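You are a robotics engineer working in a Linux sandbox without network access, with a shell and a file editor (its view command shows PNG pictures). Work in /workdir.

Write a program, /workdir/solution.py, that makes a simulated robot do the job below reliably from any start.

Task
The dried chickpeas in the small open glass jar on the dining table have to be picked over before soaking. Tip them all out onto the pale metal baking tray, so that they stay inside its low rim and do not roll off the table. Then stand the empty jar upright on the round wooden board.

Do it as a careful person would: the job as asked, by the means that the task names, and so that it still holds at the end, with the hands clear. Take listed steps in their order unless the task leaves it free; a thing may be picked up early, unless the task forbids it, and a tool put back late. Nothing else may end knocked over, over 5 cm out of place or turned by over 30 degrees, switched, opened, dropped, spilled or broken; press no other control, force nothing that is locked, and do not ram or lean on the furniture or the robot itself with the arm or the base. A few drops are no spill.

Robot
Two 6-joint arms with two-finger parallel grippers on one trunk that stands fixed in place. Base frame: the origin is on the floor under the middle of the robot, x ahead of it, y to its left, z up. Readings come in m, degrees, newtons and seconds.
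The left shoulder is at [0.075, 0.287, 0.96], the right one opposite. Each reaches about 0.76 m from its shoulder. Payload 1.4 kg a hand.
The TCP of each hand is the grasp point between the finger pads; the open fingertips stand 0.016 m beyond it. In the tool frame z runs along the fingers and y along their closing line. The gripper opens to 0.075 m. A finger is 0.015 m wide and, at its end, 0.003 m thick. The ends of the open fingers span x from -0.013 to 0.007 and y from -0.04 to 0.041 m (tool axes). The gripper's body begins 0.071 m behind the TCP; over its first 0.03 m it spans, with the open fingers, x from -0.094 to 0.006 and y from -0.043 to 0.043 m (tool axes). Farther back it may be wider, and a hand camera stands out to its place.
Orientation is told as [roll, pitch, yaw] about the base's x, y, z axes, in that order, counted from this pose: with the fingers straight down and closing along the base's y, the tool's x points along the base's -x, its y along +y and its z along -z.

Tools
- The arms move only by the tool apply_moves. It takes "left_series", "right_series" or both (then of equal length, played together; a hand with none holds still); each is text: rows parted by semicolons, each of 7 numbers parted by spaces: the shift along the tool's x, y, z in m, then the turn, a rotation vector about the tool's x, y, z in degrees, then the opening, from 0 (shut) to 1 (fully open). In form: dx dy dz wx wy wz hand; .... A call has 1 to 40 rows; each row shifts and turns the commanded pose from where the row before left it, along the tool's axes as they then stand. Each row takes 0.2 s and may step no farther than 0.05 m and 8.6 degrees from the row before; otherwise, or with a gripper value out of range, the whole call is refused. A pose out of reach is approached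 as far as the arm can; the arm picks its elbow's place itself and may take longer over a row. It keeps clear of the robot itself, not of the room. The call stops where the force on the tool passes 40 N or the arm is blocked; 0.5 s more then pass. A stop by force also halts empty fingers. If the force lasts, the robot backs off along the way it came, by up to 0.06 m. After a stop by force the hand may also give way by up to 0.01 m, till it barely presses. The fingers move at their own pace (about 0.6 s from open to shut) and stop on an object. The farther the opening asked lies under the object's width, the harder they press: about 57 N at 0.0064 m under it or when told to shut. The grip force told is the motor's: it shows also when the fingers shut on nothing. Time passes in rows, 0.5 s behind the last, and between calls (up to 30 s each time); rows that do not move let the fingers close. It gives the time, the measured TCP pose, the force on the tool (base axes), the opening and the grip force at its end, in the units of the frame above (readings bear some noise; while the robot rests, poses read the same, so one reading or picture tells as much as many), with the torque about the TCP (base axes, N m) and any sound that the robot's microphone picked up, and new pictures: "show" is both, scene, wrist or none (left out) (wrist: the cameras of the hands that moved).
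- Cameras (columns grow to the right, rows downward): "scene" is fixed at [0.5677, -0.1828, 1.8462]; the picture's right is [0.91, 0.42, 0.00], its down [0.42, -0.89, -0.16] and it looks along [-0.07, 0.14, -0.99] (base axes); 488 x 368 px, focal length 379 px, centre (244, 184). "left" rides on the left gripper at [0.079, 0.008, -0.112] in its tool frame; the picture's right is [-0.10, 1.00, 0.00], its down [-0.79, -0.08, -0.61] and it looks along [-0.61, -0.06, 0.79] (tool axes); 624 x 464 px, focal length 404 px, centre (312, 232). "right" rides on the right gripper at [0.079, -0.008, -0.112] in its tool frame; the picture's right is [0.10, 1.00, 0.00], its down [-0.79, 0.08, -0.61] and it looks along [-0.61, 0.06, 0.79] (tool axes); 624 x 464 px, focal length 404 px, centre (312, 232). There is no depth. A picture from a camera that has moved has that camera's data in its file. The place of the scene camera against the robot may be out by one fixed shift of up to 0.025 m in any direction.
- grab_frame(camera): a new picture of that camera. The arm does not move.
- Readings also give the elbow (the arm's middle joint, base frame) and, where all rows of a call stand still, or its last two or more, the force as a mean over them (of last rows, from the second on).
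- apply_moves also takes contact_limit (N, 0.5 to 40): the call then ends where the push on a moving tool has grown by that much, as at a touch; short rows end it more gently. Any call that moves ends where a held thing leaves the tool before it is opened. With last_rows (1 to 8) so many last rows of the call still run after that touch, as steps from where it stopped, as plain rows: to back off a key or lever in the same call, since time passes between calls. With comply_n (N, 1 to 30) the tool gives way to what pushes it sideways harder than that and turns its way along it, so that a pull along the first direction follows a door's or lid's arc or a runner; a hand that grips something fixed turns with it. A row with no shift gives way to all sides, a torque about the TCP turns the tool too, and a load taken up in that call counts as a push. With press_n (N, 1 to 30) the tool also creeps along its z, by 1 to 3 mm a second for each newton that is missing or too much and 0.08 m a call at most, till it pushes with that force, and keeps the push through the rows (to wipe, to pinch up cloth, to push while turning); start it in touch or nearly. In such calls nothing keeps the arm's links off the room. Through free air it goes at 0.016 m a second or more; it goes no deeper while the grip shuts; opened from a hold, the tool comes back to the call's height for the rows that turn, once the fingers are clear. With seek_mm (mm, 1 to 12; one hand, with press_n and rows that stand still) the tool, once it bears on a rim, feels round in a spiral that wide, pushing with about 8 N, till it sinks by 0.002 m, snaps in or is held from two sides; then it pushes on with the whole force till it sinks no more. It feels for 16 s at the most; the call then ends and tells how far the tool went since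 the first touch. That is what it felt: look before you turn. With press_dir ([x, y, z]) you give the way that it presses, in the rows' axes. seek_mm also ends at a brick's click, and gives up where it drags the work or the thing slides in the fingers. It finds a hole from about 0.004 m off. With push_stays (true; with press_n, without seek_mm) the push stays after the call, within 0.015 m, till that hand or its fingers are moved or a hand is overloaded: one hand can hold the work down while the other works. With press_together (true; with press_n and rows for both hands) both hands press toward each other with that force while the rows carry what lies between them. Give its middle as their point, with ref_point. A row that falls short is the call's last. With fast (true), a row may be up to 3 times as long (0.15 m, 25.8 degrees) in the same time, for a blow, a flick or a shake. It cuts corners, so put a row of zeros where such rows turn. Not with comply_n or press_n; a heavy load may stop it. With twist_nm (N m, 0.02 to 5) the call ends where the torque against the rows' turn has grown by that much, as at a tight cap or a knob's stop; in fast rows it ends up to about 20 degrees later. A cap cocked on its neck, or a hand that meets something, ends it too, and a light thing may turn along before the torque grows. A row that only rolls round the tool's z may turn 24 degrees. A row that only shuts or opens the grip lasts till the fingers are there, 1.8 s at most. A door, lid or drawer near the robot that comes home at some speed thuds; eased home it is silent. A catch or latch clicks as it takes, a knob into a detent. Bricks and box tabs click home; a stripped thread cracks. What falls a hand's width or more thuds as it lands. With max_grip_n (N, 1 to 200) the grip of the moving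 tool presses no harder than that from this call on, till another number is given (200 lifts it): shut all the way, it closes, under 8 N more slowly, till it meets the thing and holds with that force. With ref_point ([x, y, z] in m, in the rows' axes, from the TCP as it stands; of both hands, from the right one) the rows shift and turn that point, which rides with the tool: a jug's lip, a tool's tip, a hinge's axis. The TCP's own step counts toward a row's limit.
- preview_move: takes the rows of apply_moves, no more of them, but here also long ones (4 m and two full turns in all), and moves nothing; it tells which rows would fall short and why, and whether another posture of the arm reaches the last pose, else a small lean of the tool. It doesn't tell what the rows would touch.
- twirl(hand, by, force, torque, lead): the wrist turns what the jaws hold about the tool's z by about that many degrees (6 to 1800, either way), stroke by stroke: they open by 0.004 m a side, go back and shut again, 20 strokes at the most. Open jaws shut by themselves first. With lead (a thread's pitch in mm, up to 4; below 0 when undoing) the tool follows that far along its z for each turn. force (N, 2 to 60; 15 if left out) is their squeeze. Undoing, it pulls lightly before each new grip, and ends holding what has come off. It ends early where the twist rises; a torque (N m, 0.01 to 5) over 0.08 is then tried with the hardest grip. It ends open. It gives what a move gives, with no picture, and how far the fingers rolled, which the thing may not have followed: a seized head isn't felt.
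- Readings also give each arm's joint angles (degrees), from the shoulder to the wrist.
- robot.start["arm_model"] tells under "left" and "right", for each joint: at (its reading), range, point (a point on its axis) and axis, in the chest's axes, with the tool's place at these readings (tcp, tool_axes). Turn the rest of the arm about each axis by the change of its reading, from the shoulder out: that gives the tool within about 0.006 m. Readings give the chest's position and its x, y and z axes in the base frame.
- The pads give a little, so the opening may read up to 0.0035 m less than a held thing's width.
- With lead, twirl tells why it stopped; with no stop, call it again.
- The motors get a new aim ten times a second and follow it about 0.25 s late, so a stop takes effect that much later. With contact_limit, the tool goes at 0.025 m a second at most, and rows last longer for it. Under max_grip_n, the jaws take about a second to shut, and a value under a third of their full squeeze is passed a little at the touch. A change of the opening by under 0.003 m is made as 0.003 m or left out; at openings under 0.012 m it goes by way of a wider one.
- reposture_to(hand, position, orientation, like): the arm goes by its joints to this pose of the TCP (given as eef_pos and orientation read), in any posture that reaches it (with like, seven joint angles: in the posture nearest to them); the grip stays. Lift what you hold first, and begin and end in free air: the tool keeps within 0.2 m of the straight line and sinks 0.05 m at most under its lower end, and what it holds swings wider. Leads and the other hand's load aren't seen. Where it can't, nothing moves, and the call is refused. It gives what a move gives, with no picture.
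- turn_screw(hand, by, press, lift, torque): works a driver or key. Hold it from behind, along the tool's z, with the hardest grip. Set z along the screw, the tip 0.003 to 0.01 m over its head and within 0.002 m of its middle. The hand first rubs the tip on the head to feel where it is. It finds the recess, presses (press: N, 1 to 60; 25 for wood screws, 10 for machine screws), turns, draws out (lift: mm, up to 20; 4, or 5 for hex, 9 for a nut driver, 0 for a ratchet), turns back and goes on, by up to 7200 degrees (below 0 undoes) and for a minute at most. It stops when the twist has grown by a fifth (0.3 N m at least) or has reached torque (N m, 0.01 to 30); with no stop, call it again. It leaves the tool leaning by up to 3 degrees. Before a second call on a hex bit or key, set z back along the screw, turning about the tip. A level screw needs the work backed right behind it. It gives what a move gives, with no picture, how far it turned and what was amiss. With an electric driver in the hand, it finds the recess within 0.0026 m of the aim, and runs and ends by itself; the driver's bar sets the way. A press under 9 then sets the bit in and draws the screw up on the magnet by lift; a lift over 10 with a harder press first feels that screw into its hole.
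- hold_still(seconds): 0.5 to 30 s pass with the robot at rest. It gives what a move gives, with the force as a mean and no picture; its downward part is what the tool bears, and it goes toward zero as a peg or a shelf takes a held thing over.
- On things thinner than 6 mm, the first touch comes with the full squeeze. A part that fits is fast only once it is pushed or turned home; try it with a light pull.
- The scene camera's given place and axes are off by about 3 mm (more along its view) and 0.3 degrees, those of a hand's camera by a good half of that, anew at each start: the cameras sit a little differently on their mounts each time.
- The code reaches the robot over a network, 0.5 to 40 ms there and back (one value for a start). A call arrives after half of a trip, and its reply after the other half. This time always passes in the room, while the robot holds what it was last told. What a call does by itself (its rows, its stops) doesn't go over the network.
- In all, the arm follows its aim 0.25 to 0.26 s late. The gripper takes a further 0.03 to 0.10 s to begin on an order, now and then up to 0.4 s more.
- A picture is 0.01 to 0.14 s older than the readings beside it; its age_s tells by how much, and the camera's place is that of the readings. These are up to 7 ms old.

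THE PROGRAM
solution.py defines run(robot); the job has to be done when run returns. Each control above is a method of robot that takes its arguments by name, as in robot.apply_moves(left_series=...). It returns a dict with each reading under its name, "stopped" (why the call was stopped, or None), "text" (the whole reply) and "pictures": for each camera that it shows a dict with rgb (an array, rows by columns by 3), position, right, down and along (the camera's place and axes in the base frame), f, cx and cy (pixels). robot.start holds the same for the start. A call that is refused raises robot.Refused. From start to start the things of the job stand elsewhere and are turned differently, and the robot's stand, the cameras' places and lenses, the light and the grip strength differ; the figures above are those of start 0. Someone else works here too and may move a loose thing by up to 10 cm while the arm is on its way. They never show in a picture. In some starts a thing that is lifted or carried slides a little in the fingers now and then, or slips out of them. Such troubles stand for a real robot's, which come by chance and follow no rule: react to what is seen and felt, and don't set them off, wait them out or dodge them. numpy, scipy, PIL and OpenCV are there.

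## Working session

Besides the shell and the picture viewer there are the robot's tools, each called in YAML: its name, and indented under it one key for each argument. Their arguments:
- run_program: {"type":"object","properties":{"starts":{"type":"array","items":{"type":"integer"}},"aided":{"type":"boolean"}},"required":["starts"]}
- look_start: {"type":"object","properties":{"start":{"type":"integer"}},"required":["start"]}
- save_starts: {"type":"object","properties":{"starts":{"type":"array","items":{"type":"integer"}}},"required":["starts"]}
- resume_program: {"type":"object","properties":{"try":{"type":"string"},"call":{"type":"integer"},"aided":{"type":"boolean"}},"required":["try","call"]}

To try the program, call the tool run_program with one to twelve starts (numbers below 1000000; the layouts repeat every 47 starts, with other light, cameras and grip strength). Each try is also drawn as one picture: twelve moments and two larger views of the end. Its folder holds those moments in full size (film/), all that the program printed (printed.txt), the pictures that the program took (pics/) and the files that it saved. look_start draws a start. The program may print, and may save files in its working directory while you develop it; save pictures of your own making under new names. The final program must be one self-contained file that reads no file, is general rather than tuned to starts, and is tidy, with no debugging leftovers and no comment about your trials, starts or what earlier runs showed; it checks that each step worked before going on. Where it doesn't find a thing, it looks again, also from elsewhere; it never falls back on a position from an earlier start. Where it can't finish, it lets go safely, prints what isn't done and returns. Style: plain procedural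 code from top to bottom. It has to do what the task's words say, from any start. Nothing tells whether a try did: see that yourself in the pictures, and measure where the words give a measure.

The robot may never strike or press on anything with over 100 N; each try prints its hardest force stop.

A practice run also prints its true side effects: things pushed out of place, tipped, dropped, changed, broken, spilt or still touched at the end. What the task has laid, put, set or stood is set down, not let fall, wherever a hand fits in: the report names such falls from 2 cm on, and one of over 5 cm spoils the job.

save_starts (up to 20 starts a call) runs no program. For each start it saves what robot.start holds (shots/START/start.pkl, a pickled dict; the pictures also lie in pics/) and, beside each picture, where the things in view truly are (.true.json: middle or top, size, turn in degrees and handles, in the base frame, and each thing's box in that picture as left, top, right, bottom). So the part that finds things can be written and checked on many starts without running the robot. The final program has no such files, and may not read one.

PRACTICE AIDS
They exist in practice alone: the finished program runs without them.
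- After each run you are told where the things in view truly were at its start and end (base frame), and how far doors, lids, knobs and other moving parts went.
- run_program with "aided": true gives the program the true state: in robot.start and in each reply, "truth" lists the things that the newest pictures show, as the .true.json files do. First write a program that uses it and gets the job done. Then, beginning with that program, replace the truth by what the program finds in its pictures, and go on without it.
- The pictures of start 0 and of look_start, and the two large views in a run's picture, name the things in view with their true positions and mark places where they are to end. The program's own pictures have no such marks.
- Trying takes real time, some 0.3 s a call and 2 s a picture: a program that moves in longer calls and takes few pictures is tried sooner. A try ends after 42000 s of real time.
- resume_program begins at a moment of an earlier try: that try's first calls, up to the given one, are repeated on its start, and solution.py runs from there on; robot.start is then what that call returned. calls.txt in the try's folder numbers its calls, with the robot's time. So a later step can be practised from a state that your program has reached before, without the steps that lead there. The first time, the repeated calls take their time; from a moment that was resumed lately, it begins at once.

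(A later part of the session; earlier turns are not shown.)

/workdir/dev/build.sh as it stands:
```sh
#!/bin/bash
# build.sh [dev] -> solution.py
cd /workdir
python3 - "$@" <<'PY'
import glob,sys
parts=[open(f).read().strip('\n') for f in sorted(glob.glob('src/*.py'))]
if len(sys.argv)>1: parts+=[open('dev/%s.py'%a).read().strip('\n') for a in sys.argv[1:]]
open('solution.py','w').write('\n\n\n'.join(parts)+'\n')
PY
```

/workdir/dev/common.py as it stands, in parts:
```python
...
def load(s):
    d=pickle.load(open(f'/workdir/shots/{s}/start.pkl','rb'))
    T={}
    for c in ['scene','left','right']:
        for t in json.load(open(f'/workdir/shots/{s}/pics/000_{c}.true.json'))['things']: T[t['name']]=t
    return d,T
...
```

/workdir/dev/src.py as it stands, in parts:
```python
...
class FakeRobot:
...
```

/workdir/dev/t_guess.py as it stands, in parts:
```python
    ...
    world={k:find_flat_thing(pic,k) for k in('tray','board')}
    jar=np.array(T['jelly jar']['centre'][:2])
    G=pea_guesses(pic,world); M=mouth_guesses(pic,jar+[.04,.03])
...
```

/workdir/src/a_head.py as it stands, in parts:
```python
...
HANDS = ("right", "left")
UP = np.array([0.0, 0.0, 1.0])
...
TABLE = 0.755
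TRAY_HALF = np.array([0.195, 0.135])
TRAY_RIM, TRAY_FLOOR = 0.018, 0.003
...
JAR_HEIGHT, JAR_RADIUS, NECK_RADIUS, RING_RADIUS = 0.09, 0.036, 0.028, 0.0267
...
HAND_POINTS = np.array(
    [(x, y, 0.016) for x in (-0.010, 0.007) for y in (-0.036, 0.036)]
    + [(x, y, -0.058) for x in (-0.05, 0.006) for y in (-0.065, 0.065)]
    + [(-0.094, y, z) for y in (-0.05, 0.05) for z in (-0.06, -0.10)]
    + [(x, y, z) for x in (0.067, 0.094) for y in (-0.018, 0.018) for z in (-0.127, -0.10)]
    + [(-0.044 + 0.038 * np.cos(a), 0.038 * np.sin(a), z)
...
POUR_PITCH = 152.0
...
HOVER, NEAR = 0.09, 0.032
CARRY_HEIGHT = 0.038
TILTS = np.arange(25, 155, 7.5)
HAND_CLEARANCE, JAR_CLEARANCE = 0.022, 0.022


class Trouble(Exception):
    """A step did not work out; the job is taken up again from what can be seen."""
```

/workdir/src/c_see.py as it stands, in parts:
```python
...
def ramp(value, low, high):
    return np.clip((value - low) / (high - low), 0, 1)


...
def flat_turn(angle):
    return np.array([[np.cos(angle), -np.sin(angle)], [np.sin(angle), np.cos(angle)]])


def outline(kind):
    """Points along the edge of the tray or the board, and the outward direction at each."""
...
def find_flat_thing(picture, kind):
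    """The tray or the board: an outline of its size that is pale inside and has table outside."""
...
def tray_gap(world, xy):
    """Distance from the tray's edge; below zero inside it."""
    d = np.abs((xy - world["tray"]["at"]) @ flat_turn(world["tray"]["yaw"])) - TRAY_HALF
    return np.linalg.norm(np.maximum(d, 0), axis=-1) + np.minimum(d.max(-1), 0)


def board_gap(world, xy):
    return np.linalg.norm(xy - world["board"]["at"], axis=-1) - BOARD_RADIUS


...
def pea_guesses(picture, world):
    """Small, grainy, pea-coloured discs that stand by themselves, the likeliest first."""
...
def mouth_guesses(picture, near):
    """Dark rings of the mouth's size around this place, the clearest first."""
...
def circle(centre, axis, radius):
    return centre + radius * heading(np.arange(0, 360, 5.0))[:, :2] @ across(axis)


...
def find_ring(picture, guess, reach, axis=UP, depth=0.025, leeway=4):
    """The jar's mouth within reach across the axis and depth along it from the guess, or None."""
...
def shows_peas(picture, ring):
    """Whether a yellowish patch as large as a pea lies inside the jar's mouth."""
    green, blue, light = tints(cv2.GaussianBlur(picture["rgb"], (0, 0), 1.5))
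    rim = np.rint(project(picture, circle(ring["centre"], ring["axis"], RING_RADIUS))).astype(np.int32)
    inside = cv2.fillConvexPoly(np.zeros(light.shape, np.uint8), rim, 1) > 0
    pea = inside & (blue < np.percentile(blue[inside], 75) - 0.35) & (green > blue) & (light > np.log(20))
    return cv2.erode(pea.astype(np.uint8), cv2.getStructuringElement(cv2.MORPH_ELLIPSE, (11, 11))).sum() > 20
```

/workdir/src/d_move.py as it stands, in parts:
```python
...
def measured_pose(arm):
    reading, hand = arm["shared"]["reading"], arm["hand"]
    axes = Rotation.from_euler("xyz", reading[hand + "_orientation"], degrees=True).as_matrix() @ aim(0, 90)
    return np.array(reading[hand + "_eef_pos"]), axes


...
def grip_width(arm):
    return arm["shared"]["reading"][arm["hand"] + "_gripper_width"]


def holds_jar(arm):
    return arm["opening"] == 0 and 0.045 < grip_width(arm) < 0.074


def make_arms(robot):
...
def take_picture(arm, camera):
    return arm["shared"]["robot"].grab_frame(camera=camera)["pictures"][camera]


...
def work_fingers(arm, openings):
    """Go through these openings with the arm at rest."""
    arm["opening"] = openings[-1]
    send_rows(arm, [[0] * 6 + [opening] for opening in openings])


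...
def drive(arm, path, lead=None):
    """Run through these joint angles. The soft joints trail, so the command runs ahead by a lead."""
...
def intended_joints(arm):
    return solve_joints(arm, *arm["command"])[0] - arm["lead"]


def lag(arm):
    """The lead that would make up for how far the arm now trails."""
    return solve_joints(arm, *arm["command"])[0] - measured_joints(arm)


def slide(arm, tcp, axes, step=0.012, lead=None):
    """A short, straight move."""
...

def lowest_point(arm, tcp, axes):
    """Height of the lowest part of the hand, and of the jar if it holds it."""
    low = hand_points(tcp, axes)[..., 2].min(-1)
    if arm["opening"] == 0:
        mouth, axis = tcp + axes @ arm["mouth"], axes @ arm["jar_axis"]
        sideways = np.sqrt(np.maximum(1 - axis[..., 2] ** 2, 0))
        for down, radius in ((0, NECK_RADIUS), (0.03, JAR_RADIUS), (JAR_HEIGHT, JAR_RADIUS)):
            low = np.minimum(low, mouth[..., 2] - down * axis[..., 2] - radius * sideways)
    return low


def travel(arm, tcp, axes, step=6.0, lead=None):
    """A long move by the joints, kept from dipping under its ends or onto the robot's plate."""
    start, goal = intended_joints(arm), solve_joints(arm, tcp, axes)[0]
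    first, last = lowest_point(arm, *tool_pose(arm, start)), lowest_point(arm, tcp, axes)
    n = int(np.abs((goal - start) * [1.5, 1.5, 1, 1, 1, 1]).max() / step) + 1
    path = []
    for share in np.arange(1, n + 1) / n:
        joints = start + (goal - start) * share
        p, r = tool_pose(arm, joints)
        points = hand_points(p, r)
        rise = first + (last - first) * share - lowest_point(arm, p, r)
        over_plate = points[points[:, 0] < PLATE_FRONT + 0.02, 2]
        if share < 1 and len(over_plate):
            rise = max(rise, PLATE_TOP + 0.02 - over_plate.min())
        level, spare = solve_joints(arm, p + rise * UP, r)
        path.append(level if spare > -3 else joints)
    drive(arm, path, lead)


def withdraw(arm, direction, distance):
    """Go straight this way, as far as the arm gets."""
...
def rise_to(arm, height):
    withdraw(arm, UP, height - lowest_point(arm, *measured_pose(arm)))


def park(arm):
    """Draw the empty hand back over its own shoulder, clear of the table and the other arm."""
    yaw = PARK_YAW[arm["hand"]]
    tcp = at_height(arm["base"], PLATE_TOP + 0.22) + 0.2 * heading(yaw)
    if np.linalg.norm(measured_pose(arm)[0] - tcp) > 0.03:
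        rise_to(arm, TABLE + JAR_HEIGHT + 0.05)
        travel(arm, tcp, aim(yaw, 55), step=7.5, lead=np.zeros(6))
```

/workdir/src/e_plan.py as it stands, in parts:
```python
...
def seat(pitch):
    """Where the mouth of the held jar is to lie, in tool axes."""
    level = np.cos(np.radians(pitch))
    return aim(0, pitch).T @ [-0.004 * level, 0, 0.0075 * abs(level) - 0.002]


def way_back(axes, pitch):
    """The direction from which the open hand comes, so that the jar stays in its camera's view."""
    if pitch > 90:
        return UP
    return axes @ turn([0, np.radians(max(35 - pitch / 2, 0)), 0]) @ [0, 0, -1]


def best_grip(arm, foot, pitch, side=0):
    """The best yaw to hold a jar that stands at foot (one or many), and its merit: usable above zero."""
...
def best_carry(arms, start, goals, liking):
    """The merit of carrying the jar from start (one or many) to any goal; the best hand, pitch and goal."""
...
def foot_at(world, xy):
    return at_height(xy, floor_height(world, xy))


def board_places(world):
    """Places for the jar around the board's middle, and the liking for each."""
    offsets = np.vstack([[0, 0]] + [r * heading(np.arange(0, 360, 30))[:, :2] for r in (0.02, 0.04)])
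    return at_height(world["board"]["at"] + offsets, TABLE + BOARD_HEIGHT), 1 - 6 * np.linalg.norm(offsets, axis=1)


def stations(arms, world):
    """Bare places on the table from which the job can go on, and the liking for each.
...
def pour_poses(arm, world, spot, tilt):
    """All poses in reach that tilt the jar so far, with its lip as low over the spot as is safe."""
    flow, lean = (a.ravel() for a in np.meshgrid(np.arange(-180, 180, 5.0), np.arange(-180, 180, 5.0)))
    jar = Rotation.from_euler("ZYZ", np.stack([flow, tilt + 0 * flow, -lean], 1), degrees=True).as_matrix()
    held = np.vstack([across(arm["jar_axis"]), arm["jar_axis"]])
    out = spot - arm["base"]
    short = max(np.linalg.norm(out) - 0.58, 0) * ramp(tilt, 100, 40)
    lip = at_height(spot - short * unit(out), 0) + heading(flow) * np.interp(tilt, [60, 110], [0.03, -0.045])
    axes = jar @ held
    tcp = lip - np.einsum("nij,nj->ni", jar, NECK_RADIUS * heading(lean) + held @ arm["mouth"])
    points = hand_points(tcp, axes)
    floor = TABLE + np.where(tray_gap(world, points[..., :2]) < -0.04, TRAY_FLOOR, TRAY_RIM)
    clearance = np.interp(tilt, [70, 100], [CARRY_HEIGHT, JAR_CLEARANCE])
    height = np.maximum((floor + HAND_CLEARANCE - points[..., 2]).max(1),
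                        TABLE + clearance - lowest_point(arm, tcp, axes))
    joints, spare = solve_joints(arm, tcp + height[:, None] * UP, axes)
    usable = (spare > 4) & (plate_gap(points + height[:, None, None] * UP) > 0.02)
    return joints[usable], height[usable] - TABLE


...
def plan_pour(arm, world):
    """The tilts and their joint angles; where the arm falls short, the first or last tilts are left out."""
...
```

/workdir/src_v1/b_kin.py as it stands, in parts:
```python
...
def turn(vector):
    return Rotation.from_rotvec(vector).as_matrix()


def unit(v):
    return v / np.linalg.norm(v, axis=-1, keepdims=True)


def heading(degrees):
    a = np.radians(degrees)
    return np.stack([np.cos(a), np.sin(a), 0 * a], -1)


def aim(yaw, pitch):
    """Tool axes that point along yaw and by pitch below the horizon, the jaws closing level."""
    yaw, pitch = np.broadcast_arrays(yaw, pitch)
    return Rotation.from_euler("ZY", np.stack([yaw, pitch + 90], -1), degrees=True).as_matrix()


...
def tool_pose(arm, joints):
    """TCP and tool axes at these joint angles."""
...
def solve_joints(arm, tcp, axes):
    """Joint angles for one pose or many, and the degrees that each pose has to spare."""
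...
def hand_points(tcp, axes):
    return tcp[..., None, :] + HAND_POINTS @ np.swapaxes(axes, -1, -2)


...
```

```bash
cd /workdir; python3 - <<'E'
def sub(f,a,b):
    s=open(f).read(); assert s.count(a)==1,(f,a,s.count(a)); open(f,'w').write(s.replace(a,b))
sub('src/a_head.py','HAND_CLEARANCE, JAR_CLEARANCE = 0.022, 0.022\n','CLEARANCE = 0.021\n')
f='src/d_move.py'
s=open(f).read()
i=s.index('def lowest_point'); j=s.index('def travel')
s=s[:i]+'''def outer_points(arm, tcp, axes):
    """Points that enclose the hand, and the jar if it holds it."""
    points = [HAND_POINTS]
    if holds_jar(arm):
        points += [circle(arm["mouth"] - down * arm["jar_axis"], arm["jar_axis"], radius)[::6]
                   for down, radius in ((0, NECK_RADIUS), (0.028, JAR_RADIUS), (JAR_HEIGHT, JAR_RADIUS))]
    return tcp[..., None, :] + np.vstack(points) @ np.swapaxes(axes, -1, -2)


def lowest_point(arm, tcp, axes):
    return outer_points(arm, tcp, axes)[..., 2].min(-1)


'''+s[j:]
open(f,'w').write(s)
sub('src/e_plan.py','''    points = hand_points(tcp, axes)
    floor = TABLE + np.where(tray_gap(world, points[..., :2]) < -0.04, TRAY_FLOOR, TRAY_RIM)
    clearance = np.interp(tilt, [70, 100], [CARRY_HEIGHT, JAR_CLEARANCE])
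    height = np.maximum((floor + HAND_CLEARANCE - points[..., 2]).max(1),
                        TABLE + clearance - lowest_point(arm, tcp, axes))
''','''    points = outer_points(arm, tcp, axes)
    over_floor = (tray_gap(world, points[..., :2]) < -0.035) * ramp(tilt, 40, 70)
    height = (TABLE + TRAY_RIM + (TRAY_FLOOR - TRAY_RIM) * over_floor + CLEARANCE - points[..., 2]).max(1)
''')
E
cat > src/f_job.py <<'E'


# ---------------------------------------------------------------- finding the things

def look_at(arm, world, kinds):
    """Find the tray or the board anew in the scene camera; gives the picture and how far they have moved."""
    picture, moved = take_picture(arm, "scene"), 0
    for kind in kinds:
        found = find_flat_thing(picture, kind)
        if found:
            if kind in world:
                swing = abs(np.sin(found["yaw"] - world[kind]["yaw"])) * TRAY_HALF[0]
                moved = max(moved, np.linalg.norm(found["at"] - world[kind]["at"]) + swing)
            world[kind] = found
            world["table"].append(found["at"] + outline(kind)[0] @ flat_turn(found["yaw"]).T)
    return picture, moved


def guess_jar(picture, world):
    """The likeliest place of the jar at which no hand camera has looked in vain."""
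    peas = [] if world["emptied"] else pea_guesses(picture, world)
    last = world["last_seen"]
    if last is None:
        last = peas[0] if peas else (world["tray"]["at"] + world["board"]["at"]) / 2
    guesses = [xy for xy in peas if np.linalg.norm(xy - last) < 0.16] + mouth_guesses(picture, last) + [last] + peas
    guesses += list(last + 0.1 * heading(np.arange(0, 360, 60))[:, :2])
    for xy in guesses:
        if all(np.linalg.norm(xy - tried) > 0.03 for tried in world["tried"]):
            return xy
    world["tried"] = []
    raise Trouble("the jar is not to be seen")


def survey(arms, world):
    """With the arms out of the way, find the tray, the board and, if its place is in doubt, the jar."""
    for arm in arms.values():
        park(arm)
    picture, _ = look_at(arms["right"], world, ("tray", "board"))
    if "tray" not in world or "board" not in world:
        raise Trouble("the tray or the board is not to be seen")
    if world["jar"] is None:
        world["jar"] = guess_jar(picture, world)


def jar_seen(world, xy):
    world.update(jar=xy, last_seen=xy, tried=[])


def jar_lost(world, xy):
    world.update(jar=None, last_seen=xy, tried=[])


# ---------------------------------------------------------------- taking the jar and setting it down

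def lean_of(sight):
    """The hand leans against its readings; the standing jar shows by how much."""
    return turn(np.cross(UP, unit(sight["up"])))


def sight_mouth(arm, sight, reach):
    """Look for the standing jar's mouth near where it was sighted; gives its place and its axis, or None."""
    tcp, lean = measured_pose(arm)[0], lean_of(sight)
    ring = find_ring(take_picture(arm, arm["hand"]), tcp + lean @ (sight["mouth"] - tcp), reach, unit(sight["up"]))
    return ring and (ring["centre"] - tcp, ring["axis"])


def track_jar(arm, world, sight, reach):
    """Take a new sight of the jar from above it; it has to stand about where the grip was planned for."""
    seen = sight_mouth(arm, sight, reach)
    if not seen:
        world["tried"].append(world["jar"])
        world["jar"] = None
        raise Trouble("the jar is not where it was expected")
    sight["up"] = sight["up"] + seen[1]
    sight["mouth"] = measured_pose(arm)[0] + lean_of(sight).T @ seen[0]
    jar_seen(world, sight["mouth"][:2])
    if np.linalg.norm(world["jar"] - sight["planned"]) > 0.045:
        raise Trouble("the jar stands elsewhere")


def close_in(arm, world, pitch):
    """Bring the open fingers around the jar's neck, guided by the hand camera."""
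    foot = foot_at(world, world["jar"])
    yaw, merit = best_grip(arm, foot, pitch)
    level = aim(yaw, pitch)
    back, grasp = way_back(level, pitch), -level @ seat(pitch)
    sight = {"mouth": foot + JAR_HEIGHT * UP, "up": 0.3 * UP, "planned": foot[:2]}
    travel(arm, sight["mouth"] + grasp + HOVER * back, level)
    track_jar(arm, world, sight, 0.12)

    for _ in range(4):
        slide(arm, sight["mouth"] + grasp + NEAR * back, lean_of(sight) @ level, lead=lag(arm))
        track_jar(arm, world, sight, 0.06)
        aside = np.linalg.norm(np.cross(sight["mouth"] + grasp - measured_pose(arm)[0], back))
        if aside < 0.003:
            break
    if aside > 0.007:
        raise Trouble("the hand does not come to rest over the jar")

    for i in range(4):
        slide(arm, sight["mouth"] + grasp, lean_of(sight) @ level, 0.008, (arm["lead"] + lag(arm)) / 2)
        tcp, seen = measured_pose(arm)[0], sight_mouth(arm, sight, 0.025)
        if seen:
            mouth = tcp + lean_of(sight).T @ seen[0]
            if np.linalg.norm(mouth[:2] - world["jar"]) > 0.011 or seen[1] @ unit(sight["up"]) < np.cos(0.2):
                raise Trouble("the jar gives way to the fingers")
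            sight["mouth"] = mouth
        miss = np.linalg.norm((sight["mouth"] + grasp - tcp) * [1, 1, 1.5])
        if miss < 0.004:
            break
    if miss > 0.014:
        raise Trouble("the fingers do not get down around the jar's neck")
    arm.update(pitch=pitch, mouth=seat(pitch), jar_axis=level.T @ UP, skew=level.T @ lean_of(sight) @ level)


def check_hold(arm):
    """Make sure that the jar is still in the fingers, and measure how it sits in them."""
    if not holds_jar(arm):
        raise Trouble("the jar is not in the fingers")
    picture = take_picture(arm, arm["hand"])
    tcp, axes = measured_pose(arm)
    ring = find_ring(picture, tcp + axes @ arm["mouth"], 0.012, axes @ arm["jar_axis"], 0.015)
    if ring:
        arm["mouth"] = axes.T @ (ring["centre"] - tcp)
        arm["jar_axis"] = unit(axes.T @ ring["axis"] * [1, 0, 1])
    return picture, ring


def pick_up(arm, world, pitch):
    """Grip the jar's neck and lift the jar a little."""
    close_in(arm, world, pitch)
    world["placed"] = False
    work_fingers(arm, [0.94, 0.88, 0.82, 0.76, 0, 0])
    if not 0.05 < grip_width(arm) < 0.06:
        let_go(arm)
        jar_lost(world, world["jar"])
        raise Trouble("the fingers missed the jar's neck")
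    world["stood"].append(world["jar"])
    world["table"].append(world["jar"] + JAR_RADIUS * heading(np.arange(0, 360, 30))[:, :2])
    tcp, axes = measured_pose(arm)[0], tool_pose(arm, intended_joints(arm))[1]
    slide(arm, tcp + CARRY_HEIGHT * UP, axes)
    slide(arm, tcp + CARRY_HEIGHT * UP, axes, lead=lag(arm))
    check_hold(arm)


def let_go(arm):
    work_fingers(arm, [0.74, 0.8, 0.9, 1, 1])
    withdraw(arm, way_back(arm["command"][1], arm["pitch"]), HOVER)


def wrist_side(arm):
    return -np.sign(intended_joints(arm)[5] * arm["sign"][2])


def carry_over(arm, foot):
    """Bring the jar, upright and low, over this place; gives the pose in which it would stand there."""
    slid = np.degrees(np.arctan2(-arm["jar_axis"][2], -arm["jar_axis"][0])) % 360 - arm["pitch"]
    pitch = arm["pitch"] + np.sign(slid) * np.clip(abs(slid) - 3, 0, 25)
    axes = aim(best_grip(arm, foot, pitch, wrist_side(arm))[0], pitch) @ arm["skew"]
    tcp = foot + JAR_HEIGHT * UP - axes @ arm["mouth"]
    travel(arm, tcp + CARRY_HEIGHT * UP, axes, step=4)
    return tcp, axes


def set_down(arm, world, foot):
    """Lower the jar onto this place till the arm stops following, let go, and see that the jar stands."""
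    check_hold(arm)
    tcp, axes = carry_over(arm, foot)
    slide(arm, tcp + 0.018 * UP, axes, step=0.008, lead=lag(arm))
    reached = [measured_pose(arm)[0][2]]
    for height in np.arange(0.012, -0.05, -0.006):
        slide(arm, tcp + height * UP, axes, step=0.004)
        reached.append(measured_pose(arm)[0][2])
        if len(reached) > 2 and reached[-3] - reached[-1] < 0.0025:
            break
    slide(arm, tcp + (height + 0.006) * UP, axes)
    if not holds_jar(arm):
        raise Trouble("the jar is not in the fingers")
    tcp, axes = measured_pose(arm)
    sight = {"mouth": tcp + axes @ arm["mouth"], "up": axes @ arm["jar_axis"] + UP}
    jar_lost(world, sight["mouth"][:2])
    let_go(arm)
    seen = sight_mouth(arm, sight, 0.05)
    if seen:
        sight["up"] = seen[1]
        jar_seen(world, (measured_pose(arm)[0] + lean_of(sight).T @ seen[0])[:2])


def put_aside(arms, arm, world):
    """Stand the held jar on a bare place from which the job can go on."""
    places, liking = stations(arms, world)
    merit = best_grip(arm, places, arm["pitch"], wrist_side(arm))[1]
    foot = places[np.argmax(np.where(merit > 0, np.minimum(merit, 8) * liking, merit))]
    carry_over(arm, foot)
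    set_down(arm, world, foot)


def move_jar(arms, world):
    """Carry the jar to a bare place from which the job can go on."""
    merit, (hand, pitch, foot) = best_carry(arms, foot_at(world, world["jar"]), *stations(arms, world))
    if merit < -3:
        world["tried"].append(world["jar"])
        world["jar"] = None
        raise Trouble("the jar is out of reach")
    pick_up(arms[hand], world, pitch)
    carry_over(arms[hand], foot)
    set_down(arms[hand], world, foot)


# ---------------------------------------------------------------- the steps of the job

def follow_tilts(arm, path, rows):
    for joints in path:
        start = intended_joints(arm)
        arm["way_up"].insert(0, start)
        drive(arm, np.linspace(start, joints, rows + 1)[1:], lead=(arm["lead"] + lag(arm)) / 2)
        if not holds_jar(arm):
            raise Trouble("the jar is not in the fingers")


def turn_upright(arm):
    """Take the tilted jar back the way it came, a little higher."""
    poses = [tool_pose(arm, joints) for joints in arm["way_up"]]
    arm["way_up"] = []
    if poses:
        drive(arm, [solve_joints(arm, tcp + 0.012 * UP, axes)[0] for tcp, axes in poses])


def pour(arm, world):
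    """Tip the held jar slowly over the tray till its mouth shows no more peas; tells whether it did."""
    for _ in range(3):
        tilts, path = plan_pour(arm, world)
        travel(arm, *tool_pose(arm, path[0]), step=4)
        if look_at(arm, world, ("tray",))[1] < 0.015:
            break
    check_hold(arm)
    follow_tilts(arm, path[tilts <= 100][2::2], 4)
    check_hold(arm)
    follow_tilts(arm, path[tilts > 100], 5)
    for _ in range(3):
        work_fingers(arm, [0] * 4)
        picture, ring = check_hold(arm)
        if not ring or not shows_peas(picture, ring):
            return True
        drive(arm, path[[-2, -1, -2, -1]])
    return False


def empty_jar(arms, world):
    arm = arms["right"]
    if best_grip(arm, foot_at(world, world["jar"]), POUR_PITCH)[1] < 3:
        move_jar(arms, world)
        return
    pick_up(arm, world, POUR_PITCH)
    world["emptied"] = pour(arm, world)
    turn_upright(arm)
    check_hold(arm)
    put_aside(arms, arm, world)


def stand_on_board(arms, world):
    merit, (hand, pitch, foot) = best_carry(arms, foot_at(world, world["jar"]), *board_places(world))
    if merit <= 0:
        move_jar(arms, world)
        return
    arm = arms[hand]
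    pick_up(arm, world, pitch)
    carry_over(arm, foot)
    if look_at(arm, world, ("board",))[1] > 0.02:
        places, liking = board_places(world)
        merit = best_grip(arm, places, pitch)[1] * liking
        if merit.max() <= 0:
            raise Trouble("the board has been moved out of this grip's reach")
        foot = places[merit.argmax()]
    set_down(arm, world, foot)
    world["placed"] = True


def free_hands(arms, world):
    """Set down a jar that is still held, and open a hand that has lost it."""
    for arm in arms.values():
        if holds_jar(arm):
            turn_upright(arm)
            put_aside(arms, arm, world)
        elif arm["opening"] == 0:
            jar_lost(world, measured_pose(arm)[0][:2])
            arm["way_up"] = []
            rise_to(arm, TABLE + JAR_HEIGHT + 0.03)
            work_fingers(arm, [1])


def is_done(world):
    return world["emptied"] and world["placed"] and board_gap(world, world["jar"]) < -2 * JAR_RADIUS


def run(robot):
    arms = make_arms(robot)
    world = {"jar": None, "last_seen": None, "tried": [], "stood": [], "table": [], "emptied": False, "placed": False}
    for _ in range(20):
        try:
            free_hands(arms, world)
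            survey(arms, world)
            if is_done(world):
                print("Done: the chickpeas lie on the tray and the empty jar stands on the board.")
                return
            if world["emptied"]:
                stand_on_board(arms, world)
            else:
                empty_jar(arms, world)
        except (Trouble, robot.Refused) as trouble:
            print("Taking the job up again:", trouble)
    try:
        free_hands(arms, world)
        for arm in arms.values():
            park(arm)
    except (Trouble, robot.Refused) as trouble:
        print("The hands could not be cleared:", trouble)
    print("Not done:", "the jar is not known to stand on the board." if world["emptied"]
          else "the jar has not been emptied onto the tray, nor stood on the board.")
E
cat > dev/log.py <<'E'
# ---- development only
import pickle, time, traceback
np.set_printoptions(precision=4, suppress=True, linewidth=200)
_run = run
LOG = []
TRACE = []
_print = print


def print(*a):
    TRACE.append(" ".join(str(x) for x in a))
    if not TRACE[-1].startswith(("[", " ")):
        _print(TRACE[-1][:110])


class Proxy:
    def __init__(self, robot):
        self.r, self.start, self.Refused, self.n = robot, robot.start, robot.Refused, 0

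    def __getattr__(self, name):
        def call(**kw):
            r = getattr(self.r, name)(**kw)
            self.n += 1
            small = {k: v for k, v in r.items() if k != "pictures"}
            small["pictures"] = {c: {k: v for k, v in p.items() if k != "rgb"} for c, p in (r.get("pictures") or {}).items()}
            LOG.append((name, kw, small))
            msg = "[%d] %s" % (self.n, name if name != "apply_moves" else "")
            for h in HANDS:
                if h + "_series" in kw:
                    rows = kw[h + "_series"].count(";") + 1
                    msg += " t %.1f %s x%d at %s w %.4f gf %.0f F %s" % (r["clock"], h, rows, np.array(r[h + "_eef_pos"]), r[h + "_gripper_width"], r[h + "_gripper_force"], r[h + "_ft_force"])
            if name == "grab_frame":
                msg += " " + kw["camera"]
                t = r.get("truth")
                if isinstance(t, dict):
                    t = t.get("things", t)
                for x in t or []:
                    if "jar" in x["name"]:
                        msg += " TRUE jar %s" % x["centre"]
            if r.get("stopped"):
                msg += " STOPPED " + str(r["stopped"])
            for k in r:
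                if "sound" in k and r[k]:
                    msg += " SOUND " + str(r[k])
            print(msg)
            return r
        return call


def _wrap(name, after=None, before=None):
    inner = globals()[name]

    def outer(*a, **k):
        if before:
            before(*a, **k)
        r = inner(*a, **k)
        if after:
            after(r, *a, **k)
        return r
    globals()[name] = outer


def _true_jar():
    t = LOG[-1][2].get("truth")
    t = t.get("things", t) if isinstance(t, dict) else t
    return next((np.array(x["centre"]) for x in t or [] if "jar" in x["name"]), None)


def _held(r, arm):
    tcp, axes = measured_pose(arm)
    c, t = tcp + axes @ (arm["mouth"] - 0.045 * arm["jar_axis"]), _true_jar()
    print("   HELD mouth %s depth %.1f pitch %.0f tilt %.0f true-read %s" % (np.round(1000 * arm["mouth"], 1), 1000 * arm["mouth"] @ arm["jar_axis"], np.degrees(np.arctan2(-arm["jar_axis"][2], -arm["jar_axis"][0])) % 360,
          np.degrees(np.arccos((axes @ arm["jar_axis"])[2])), None if t is None else np.round(1000 * (t - c))))


_wrap("find_ring", lambda r, *a, **k: print("   ring", r and "%s axis %s sup %.2f" % (r["centre"], np.round(r["axis"], 2), r["support"])))
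_wrap("check_hold", _held)
_wrap("chain_poses", lambda r, arm, world, spot, tilts: print("   spot", spot, "margin %.3f" % -tray_gap(world, spot), tilts[0], tilts[-1], r is not None))
_wrap("find_flat_thing", lambda r, p, kind: print("   ", kind, r and "%s yaw %.0f score %.2f" % (r["at"], np.degrees(r["yaw"]), r["score"])))
_wrap("pea_guesses", lambda r, *a: print("    pea guesses", r))
_wrap("mouth_guesses", lambda r, *a: print("    mouth guesses", r))
_wrap("guess_jar", lambda r, *a: print("    guess", r))
_wrap("shows_peas", lambda r, *a: print("    PEAS", r))
_wrap("best_carry", lambda r, *a: print("    carry", "%.1f" % np.max(r[0]), r[1]))
_wrap("track_jar", lambda r, arm, world, sight, reach: print("    sight", sight["mouth"], "off", np.round(1000 * (sight["mouth"] - measured_pose(arm)[0]), 1)))
_wrap("pick_up", before=lambda arm, world, pitch: print(" == PICK", arm["hand"], pitch, world["jar"]))
_wrap("set_down", before=lambda arm, world, foot: print(" == SET", foot))


def run(robot):
    t = time.process_time()
    try:
        _run(Proxy(robot))
    except Exception:
        print("CRASH", traceback.format_exc()[-100:])
        print(" " + traceback.format_exc())
    print(" cpu %.1f" % (time.process_time() - t))
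    open("trace.txt", "w").write("\n".join(TRACE) + "\n")
    pickle.dump(LOG, open("log.pkl", "wb"))
E
cat > dev/t_plan.py <<'E'
from src import *
import time,sys
for s in map(int,sys.argv[1:]) if len(sys.argv)>1 else range(47):
    d,T=load(s); arms=make_arms(FakeRobot(d)); pic=d['pictures']['scene']
    world={k:find_flat_thing(pic,k) for k in('tray','board')}
    jar=np.array(T['jelly jar']['centre'][:2])
    world['table']=[outline(k)[0]@flat_turn(world[k]['yaw']).T+world[k]['at'] for k in('tray','board')]
    world['stood']=[]; world['emptied']=False
    R=arms['right']; foot=foot_at(world,jar); t=time.time()
    yaw,m=best_grip(R,foot,POUR_PITCH); msg='%2d pour %.0f m %.1f'%(s,yaw,m)
    def stood(xy): world['stood'].append(xy); world['table'].append(xy+JAR_RADIUS*heading(np.arange(0,360,30))[:,:2])
    if m<3:
        c=best_carry(arms,foot,*stations(arms,world)); stood(jar); foot=c[1][2]; msg+=' MOVE %.1f %s %s %s'%(c[0],*c[1][:2],foot[:2]); yaw,m=best_grip(R,foot,POUR_PITCH); msg+=' m %.1f'%m
    stood(foot[:2])
    axes=aim(yaw,POUR_PITCH); R['opening']=0;R['mouth']=seat(POUR_PITCH);R['jar_axis']=axes.T@UP;R['command']=(foot+.13*UP,axes); R['pitch']=POUR_PITCH
    R['shared']['reading']=dict(d,right_gripper_width=.054)
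    try:
        t=time.time(); tilts,path=plan_pour(R,world); t=time.time()-t; P=[tool_pose(R,q) for q in path]; mouth=np.array([p+r@R['mouth'] for p,r in P])
        k=[list(tilts).index(x) for x in (100,115,130,145)]
        msg+=' | T %.0f-%.0f'%(tilts[0],tilts[-1])+' margin %.3f fall %s step %.0f first %.0f'%(-tray_gap(world,mouth[k[1],:2]),((mouth[k,2]-TABLE)*1000).round(),np.abs(np.diff(path,axis=0)).max(),np.abs(path[0]-intended_joints(R)).max())
    except Trouble as e: msg+=' NOPOUR'
    world['emptied']=True
    places,liking=stations(arms,world); merit=best_grip(R,places,POUR_PITCH,wrist_side(R))[1]
    st=places[np.argmax(np.where(merit>0,np.minimum(merit,8)*liking,merit))]
    c=best_carry(arms,st,*board_places(world))
    msg+=' | st %s room %.3f carry %.1f %s %s off %.2f'%(st[:2],min(tray_gap(world,st[:2]),board_gap(world,st[:2]))-JAR_RADIUS,c[0],*c[1][:2],np.linalg.norm(c[1][2][:2]-world['board']['at']))
    print(msg,'%.1fs'%t,flush=True)
E
cd dev; python3 t_plan.py
```

```text
 0 pour 134 m 15.0 | T 25-152 margin 0.123 fall [ 54.  49.  78. 114.] step 17 first 19 | st [ 0.528 -0.022] room 0.048 carry 5.5 left 60.0 off 0.00 0.9s
 1 pour -47 m 12.6 | T 25-152 margin 0.132 fall [ 54.  49.  73. 103.] step 13 first 34 | st [0.4  0.01] room 0.063 carry 10.0 left 80.0 off 0.00 0.8s
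 2 pour -66 m 12.6 | T 25-152 margin 0.116 fall [ 54.  49.  73. 103.] step 13 first 35 | st [ 0.416 -0.022] room 0.054 carry 10.0 left 80.0 off 0.00 0.8s
 3 pour -58 m 12.6 | T 25-152 margin 0.132 fall [ 54.  49.  73. 103.] step 13 first 26 | st [ 0.464 -0.022] room 0.053 carry 8.5 left 70.0 off 0.00 0.8s
 4 pour -65 m 12.6 | T 25-152 margin 0.117 fall [ 54.  49.  73. 103.] step 13 first 39 | st [ 0.432 -0.054] room 0.060 carry 8.5 left 70.0 off 0.00 0.8s
 5 pour -57 m 12.6 | T 25-152 margin 0.130 fall [ 54.  49.  77. 114.] step 14 first 29 | st [0.448 0.01 ] room 0.051 carry 10.0 left 80.0 off 0.00 0.8s
 6 pour 147 m 15.0 | T 25-152 margin 0.130 fall [ 54.  52.  86. 114.] step 16 first 31 | st [0.448 0.042] room 0.058 carry 10.0 left 80.0 off 0.00 0.8s
 7 pour 137 m 15.0 | T 25-152 margin 0.134 fall [ 54.  49.  77. 103.] step 13 first 27 | st [ 0.48  -0.006] room 0.056 carry 8.5 left 70.0 off 0.00 0.8s
 8 pour 136 m 15.0 | T 25-152 margin 0.130 fall [ 54.  49.  73. 103.] step 14 first 42 | st [ 0.432 -0.07 ] room 0.064 carry 8.5 left 70.0 off 0.00 0.8s
 9 pour -52 m 12.6 | T 25-152 margin 0.117 fall [ 54.  49.  73. 103.] step 13 first 30 | st [ 0.448 -0.006] room 0.063 carry 8.5 left 70.0 off 0.00 0.8s
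10 pour 133 m 15.0 | T 25-152 margin 0.128 fall [ 59.  52.  80. 114.] step 20 first 22 | st [ 0.512 -0.038] room 0.053 carry 5.5 left 60.0 off 0.00 0.8s
11 pour -59 m 12.6 | T 25-152 margin 0.122 fall [ 54.  49.  77. 110.] step 14 first 30 | st [ 0.48  -0.022] room 0.064 carry 8.5 left 70.0 off 0.00 0.8s
12 pour 146 m 6.1 | T 25-152 margin 0.134 fall [ 54.  49.  73. 103.] step 13 first 21 | st [0.464 0.042] room 0.051 carry 10.0 left 80.0 off 0.00 0.8s
13 pour -57 m 12.6 | T 25-152 margin 0.124 fall [ 53.  49.  73. 103.] step 13 first 44 | st [ 0.432 -0.006] room 0.065 carry 4.2 left 60.0 off 0.04 0.8s
14 pour 142 m 4.1 | T 25-152 margin 0.128 fall [ 54.  52.  78. 114.] step 17 first 20 | st [ 0.528 -0.022] room 0.034 carry 5.5 left 60.0 off 0.00 0.9s
15 pour 138 m 15.0 | T 25-152 margin 0.127 fall [ 54.  49.  73. 103.] step 13 first 31 | st [ 0.464 -0.038] room 0.064 carry 8.5 left 70.0 off 0.00 0.9s
16 pour -57 m 12.6 | T 25-152 margin 0.130 fall [ 54.  50.  80. 114.] step 20 first 24 | st [0.48  0.026] room 0.062 carry 8.5 left 70.0 off 0.00 0.9s
17 pour 143 m 15.0 | T 25-152 margin 0.134 fall [ 54.  49.  78. 114.] step 17 first 36 | st [ 0.419 -0.02 ] room 0.038 carry 10.0 left 80.0 off 0.00 0.9s
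18 pour -82 m -15.8 MOVE 5.5 left 60.0 [0.48  0.058] m 13.8 | T 25-152 margin 0.127 fall [ 54.  49.  77. 105.] step 16 first 24 | st [0.48  0.058] room 0.052 carry 9.9 left 80.0 off 0.00 0.8s
19 pour -53 m 12.6 | T 25-152 margin 0.125 fall [ 54.  52.  87. 114.] step 14 first 26 | st [0.448 0.058] room 0.054 carry 10.0 left 80.0 off 0.00 0.8s
20 pour -48 m 1.3 MOVE 8.3 right 90.0 [ 0.304 -0.374] m 15.0 | T 25-152 margin 0.089 fall [ 58.  49.  73. 103.] step 19 first 44 | st [ 0.256 -0.358] room 0.065 carry 8.9 right 80.0 off 0.00 0.8s
21 pour -53 m 12.6 | T 25-152 margin 0.123 fall [ 54.  49.  78. 114.] step 14 first 25 | st [0.416 0.074] room 0.055 carry 10.0 left 80.0 off 0.00 0.8s
22 pour 133 m 15.0 | T 25-152 margin 0.131 fall [ 54.  49.  77. 114.] step 14 first 27 | st [ 0.496 -0.054] room 0.056 carry 5.5 left 60.0 off 0.00 0.8s
23 pour 133 m 15.0 | T 25-152 margin 0.127 fall [ 54.  49.  78. 114.] step 14 first 27 | st [ 0.496 -0.07 ] room 0.055 carry 5.5 left 60.0 off 0.00 0.8s
24 pour -57 m 12.6 | T 25-152 margin 0.124 fall [ 57.  52.  80. 114.] step 14 first 26 | st [0.496 0.026] room 0.053 carry 8.5 left 70.0 off 0.00 0.8s
25 pour -63 m 12.6 | T 25-152 margin 0.121 fall [ 54.  49.  77. 107.] step 14 first 37 | st [ 0.464 -0.022] room 0.063 carry 8.5 left 70.0 off 0.00 0.8s
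26 pour -63 m 12.6 | T 25-152 margin 0.114 fall [ 54.  49.  77. 103.] step 16 first 33 | st [ 0.48  -0.022] room 0.060 carry 8.5 left 70.0 off 0.00 0.8s
27 pour 134 m 15.0 | T 25-152 margin 0.125 fall [ 54.  52.  80. 114.] step 17 first 27 | st [ 0.512 -0.054] room 0.057 carry 5.5 left 60.0 off 0.00 0.8s
28 pour 143 m 3.8 | T 25-152 margin 0.127 fall [ 54.  52.  86. 115.] step 15 first 21 | st [ 0.528 -0.038] room 0.042 carry 5.1 left 60.0 off 0.00 0.8s
29 pour -63 m 12.6 | T 25-152 margin 0.120 fall [ 54.  49.  78. 114.] step 16 first 38 | st [ 0.416 -0.006] room 0.053 carry 10.0 left 80.0 off 0.00 0.8s
30 pour 140 m 15.0 | T 25-152 margin 0.125 fall [ 59.  52.  78. 114.] step 25 first 24 | st [0.512 0.026] room 0.057 carry 8.5 left 70.0 off 0.00 0.8s
31 pour -62 m 12.6 | T 25-152 margin 0.112 fall [ 54.  49.  73. 103.] step 14 first 47 | st [ 0.4   -0.038] room 0.052 carry 10.0 left 80.0 off 0.00 0.8s
32 pour -64 m 12.6 | T 25-152 margin 0.120 fall [ 54.  49.  73. 103.] step 13 first 47 | st [ 0.384 -0.022] room 0.060 carry 10.0 left 80.0 off 0.00 0.8s
33 pour -52 m 12.6 | T 25-152 margin 0.114 fall [ 54.  49.  77. 103.] step 16 first 38 | st [ 0.432 -0.006] room 0.050 carry 10.0 left 80.0 off 0.00 0.8s
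34 pour -64 m 12.6 | T 25-152 margin 0.119 fall [ 54.  49.  77. 114.] step 14 first 31 | st [ 0.432 -0.006] room 0.056 carry 10.0 left 80.0 off 0.00 0.8s
35 pour 149 m 15.0 | T 25-152 margin 0.130 fall [ 54.  52.  78. 114.] step 15 first 24 | st [0.463 0.025] room 0.059 carry 8.7 left 80.0 off 0.00 0.8s
36 pour -56 m 12.6 | T 25-152 margin 0.120 fall [ 54.  49.  73. 103.] step 13 first 47 | st [ 0.4   -0.054] room 0.051 carry 8.5 left 70.0 off 0.00 0.9s
37 pour 142 m 15.0 | T 25-152 margin 0.131 fall [ 54.  49.  77. 105.] step 16 first 35 | st [ 0.42  -0.033] room 0.042 carry 8.5 left 70.0 off 0.00 0.8s
38 pour 143 m 15.0 | T 25-152 margin 0.120 fall [ 54.  49.  73. 103.] step 14 first 28 | st [0.448 0.026] room 0.048 carry 10.0 left 80.0 off 0.00 0.9s
39 pour -58 m 12.6 | T 25-152 margin 0.124 fall [ 54.  49.  77. 110.] step 16 first 36 | st [0.4  0.01] room 0.069 carry 10.0 left 80.0 off 0.00 0.9s
40 pour -59 m 12.6 | T 25-152 margin 0.112 fall [ 54.  49.  73. 103.] step 14 first 41 | st [ 0.416 -0.054] room 0.061 carry 8.5 left 70.0 off 0.00 0.9s
41 pour 168 m 4.4 | T 25-152 margin 0.118 fall [ 53.  49.  73. 103.] step 13 first 48 | st [ 0.448 -0.006] room 0.065 carry 4.2 left 60.0 off 0.04 0.9s
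42 pour 133 m 15.0 | T 25-152 margin 0.123 fall [ 54.  49.  73. 103.] step 16 first 32 | st [ 0.48  -0.022] room 0.051 carry 8.5 left 70.0 off 0.00 0.9s
43 pour -54 m 12.6 | T 25-152 margin 0.129 fall [ 54.  52.  80. 114.] step 17 first 27 | st [0.448 0.042] room 0.051 carry 10.0 left 80.0 off 0.00 0.9s
44 pour -45 m -6.1 MOVE 6.2 right 90.0 [ 0.288 -0.31 ] m 14.0 | T 25-152 margin 0.090 fall [ 57.  49.  73. 103.] step 19 first 54 | st [ 0.272 -0.31 ] room 0.054 carry 8.9 right 80.0 off 0.00 0.9s
45 pour -60 m 12.6 | T 25-152 margin 0.125 fall [ 54.  49.  78. 114.] step 15 first 22 | st [0.464 0.026] room 0.055 carry 8.6 left 80.0 off 0.00 0.9s
46 pour 137 m 15.0 | T 25-152 margin 0.124 fall [ 54.  52.  86. 115.] step 18 first 20 | st [ 0.528 -0.022] room 0.048 carry 5.5 left 60.0 off 0.00 0.9s
```

```bash
cd /workdir; dev/build.sh log; python3 -c "import solution"; python3 -m pyflakes solution.py 2>&1 | head
```

```text
python3.13: No module named pyflakes
```

run_program:
  starts: [0,4,10,13,18,28,41,44]
  aided: true

```text
start 0: the program ran to its end; ended at 115 s after 84 calls; force stops 0; side effects: none; picture: runs/008_start0/film.png
truly, at the start (base frame, m): jelly jar middle [0.523, -0.089, 0.8], turned -144.0 degrees; baking tray middle [0.742, -0.149, 0.764], turned 45.0 degrees; round serving board middle [0.509, 0.198, 0.763], turned 45.0 degrees
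truly, at the end (base frame, m): jelly jar middle [0.513, 0.206, 0.816], turned -106.0 degrees; baking tray middle [0.742, -0.149, 0.764], turned 45.0 degrees; round serving board middle [0.509, 0.198, 0.763], turned 45.0 degrees; wicker flower vase middle [0.506, 0.583, 0.919], turned 45.0 degrees
truly, parts that move: far table leaf slides from 0 (shut) to 300 (open) mm: 0 at the start, 0 to 0 on the way, 0 at the end; near table leaf slides from 0 (shut) to 300 (open) mm: 0 at the start, 0 to 0 on the way, 0 at the end
Taking the job up again: the jar is not where it was expected
Done: the chickpeas lie on the tray and the empty jar stands on the board.

start 4: the program ran to its end; ended at 101 s after 81 calls; force stops 0; side effects: none; picture: runs/008_start4/film.png
truly, at the start (base frame, m): jelly jar middle [0.371, -0.035, 0.8], turned -27.0 degrees; baking tray middle [0.672, -0.149, 0.764], turned 45.0 degrees; round serving board middle [0.438, 0.198, 0.763], turned 45.0 degrees
truly, at the end (base frame, m): jelly jar middle [0.436, 0.188, 0.816], turned 15.0 degrees; baking tray middle [0.672, -0.149, 0.764], turned 45.0 degrees; round serving board middle [0.438, 0.198, 0.763], turned 45.0 degrees; wicker flower vase middle [0.436, 0.583, 0.919], turned 45.0 degrees
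Done: the chickpeas lie on the tray and the empty jar stands on the board.

start 10: the program ran to its end; ended at 152 s after 108 calls; force stops 0; side effects: something was spilt; picture: runs/008_start10/film.png
truly, at the start (base frame, m): jelly jar middle [0.484, -0.07, 0.8], turned -56.0 degrees; baking tray middle [0.778, -0.113, 0.764], turned 45.0 degrees; round serving board middle [0.441, 0.183, 0.763], turned -132.0 degrees
truly, at the end (base frame, m): jelly jar middle [0.441, 0.19, 0.816], turned -42.0 degrees; baking tray middle [0.778, -0.113, 0.764], turned 45.0 degrees; round serving board middle [0.441, 0.183, 0.763], turned -132.0 degrees; wicker flower vase middle [0.542, 0.618, 0.919], turned 45.0 degrees
truly, parts that move: far table leaf slides from 0 (shut) to 300 (open) mm: 0 at the start, 0 to 0 on the way, 0 at the end
Taking the job up again: the right arm was stopped: stopped in row 1 (right hand): the held thing left the too
Taking the job up again: the jar is not where it was expected
Done: the chickpeas lie on the tray and the empty jar stands on the board.

start 13: the program ran to its end; ended at 104 s after 82 calls; force stops 0; side effects: none; picture: runs/008_start13/film.png
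truly, at the start (base frame, m): jelly jar middle [0.389, 0.133, 0.8], turned -86.0 degrees; baking tray middle [0.57, -0.23, 0.764], turned 0.0 degrees; round serving board middle [0.65, 0.18, 0.763], turned 0.0 degrees
truly, at the end (base frame, m): jelly jar middle [0.62, 0.207, 0.816], turned -67.0 degrees; baking tray middle [0.57, -0.23, 0.764], turned 0.0 degrees; round serving board middle [0.65, 0.18, 0.763], turned 0.0 degrees
truly, parts that move: far table leaf slides from 0 (shut) to 300 (open) mm: 0 at the start, 0 to 0 on the way, 0 at the end; near table leaf slides from 0 (shut) to 300 (open) mm: 0 at the start, 0 to 0 on the way, 0 at the end
Done: the chickpeas lie on the tray and the empty jar stands on the board.

start 18: the program ran to its end; ended at 144 s after 121 calls; force stops 0; side effects: none; picture: runs/008_start18/film.png
truly, at the start (base frame, m): jelly jar middle [0.554, 0.089, 0.8], turned -146.0 degrees; baking tray middle [0.707, -0.042, 0.764], turned 45.0 degrees; round serving board middle [0.474, 0.304, 0.763], turned 45.0 degrees
truly, at the end (base frame, m): jelly jar middle [0.471, 0.3, 0.816], turned -128.0 degrees; baking tray middle [0.707, -0.042, 0.764], turned 45.0 degrees; round serving board middle [0.474, 0.304, 0.763], turned 45.0 degrees; wicker flower vase middle [0.471, 0.689, 0.919], turned 45.0 degrees
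truly, parts that move: near table leaf slides from 0 (shut) to 300 (open) mm: 0 at the start, 0 to 0 on the way, 0 at the end
Done: the chickpeas lie on the tray and the empty jar stands on the board.

start 28: the program ran to its end; ended at 141 s after 108 calls; force stops 0; side effects: none; picture: runs/008_start28/film.png
truly, at the start (base frame, m): jelly jar middle [0.575, -0.032, 0.8], turned -47.0 degrees; baking tray middle [0.742, -0.149, 0.764], turned 45.0 degrees; round serving board middle [0.509, 0.198, 0.763], turned 45.0 degrees; far table leaf middle [0.414, 0.399, 0.72], slid to 0.0 (shut 0.0, open 0.3)
truly, at the end (base frame, m): jelly jar middle [0.524, 0.189, 0.816], turned -23.0 degrees; baking tray middle [0.742, -0.149, 0.764], turned 45.0 degrees; round serving board middle [0.509, 0.198, 0.763], turned 45.0 degrees; wicker flower vase middle [0.506, 0.583, 0.919], turned 45.0 degrees
truly, parts that move: far table leaf slides from 0 (shut) to 300 (open) mm: 0 at the start, 0 to 0 on the way, 0 at the end; near table leaf slides from 0 (shut) to 300 (open) mm: 0 at the start, 0 to 0 on the way, 0 at the end
Taking the job up again: a pose is out of the right arm's reach
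Done: the chickpeas lie on the tray and the empty jar stands on the board.

start 41: the program ran to its end; ended at 123 s after 96 calls; force stops 0; side effects: none; picture: runs/008_start41/film.png
truly, at the start (base frame, m): jelly jar middle [0.404, 0.154, 0.8], turned 33.0 degrees; baking tray middle [0.57, -0.23, 0.764], turned 0.0 degrees; round serving board middle [0.65, 0.18, 0.763], turned 0.0 degrees
truly, at the end (base frame, m): jelly jar middle [0.616, 0.193, 0.816], turned 41.0 degrees; baking tray middle [0.57, -0.23, 0.764], turned 0.0 degrees; round serving board middle [0.65, 0.18, 0.763], turned 0.0 degrees
truly, parts that move: far table leaf slides from 0 (shut) to 300 (open) mm: 0 at the start, 0 to 0 on the way, 0 at the end; near table leaf slides from 0 (shut) to 300 (open) mm: 0 at the start, 0 to 0 on the way, 0 at the end
Taking the job up again: the jar stands elsewhere
Done: the chickpeas lie on the tray and the empty jar stands on the board.

start 44: the program ran to its end; ended at 167 s after 122 calls; force stops 0; side effects: none; picture: runs/008_start44/film.png
truly, at the start (base frame, m): jelly jar middle [0.213, -0.229, 0.8], turned 20.0 degrees; baking tray middle [0.37, -0.53, 0.764], turned 0.0 degrees; round serving board middle [0.45, -0.12, 0.763], turned 0.0 degrees; wicker flower vase middle [0.72, 0.154, 0.919], turned 0.0 degrees
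truly, at the end (base frame, m): jelly jar middle [0.437, -0.129, 0.816], turned 54.0 degrees; baking tray middle [0.37, -0.53, 0.764], turned 0.0 degrees; round serving board middle [0.45, -0.12, 0.763], turned 0.0 degrees
Taking the job up again: the right arm was stopped: stopped in row 4 (right hand): the held thing left the too
Taking the job up again: the jar stands elsewhere
Done: the chickpeas lie on the tray and the empty jar stands on the board.
```

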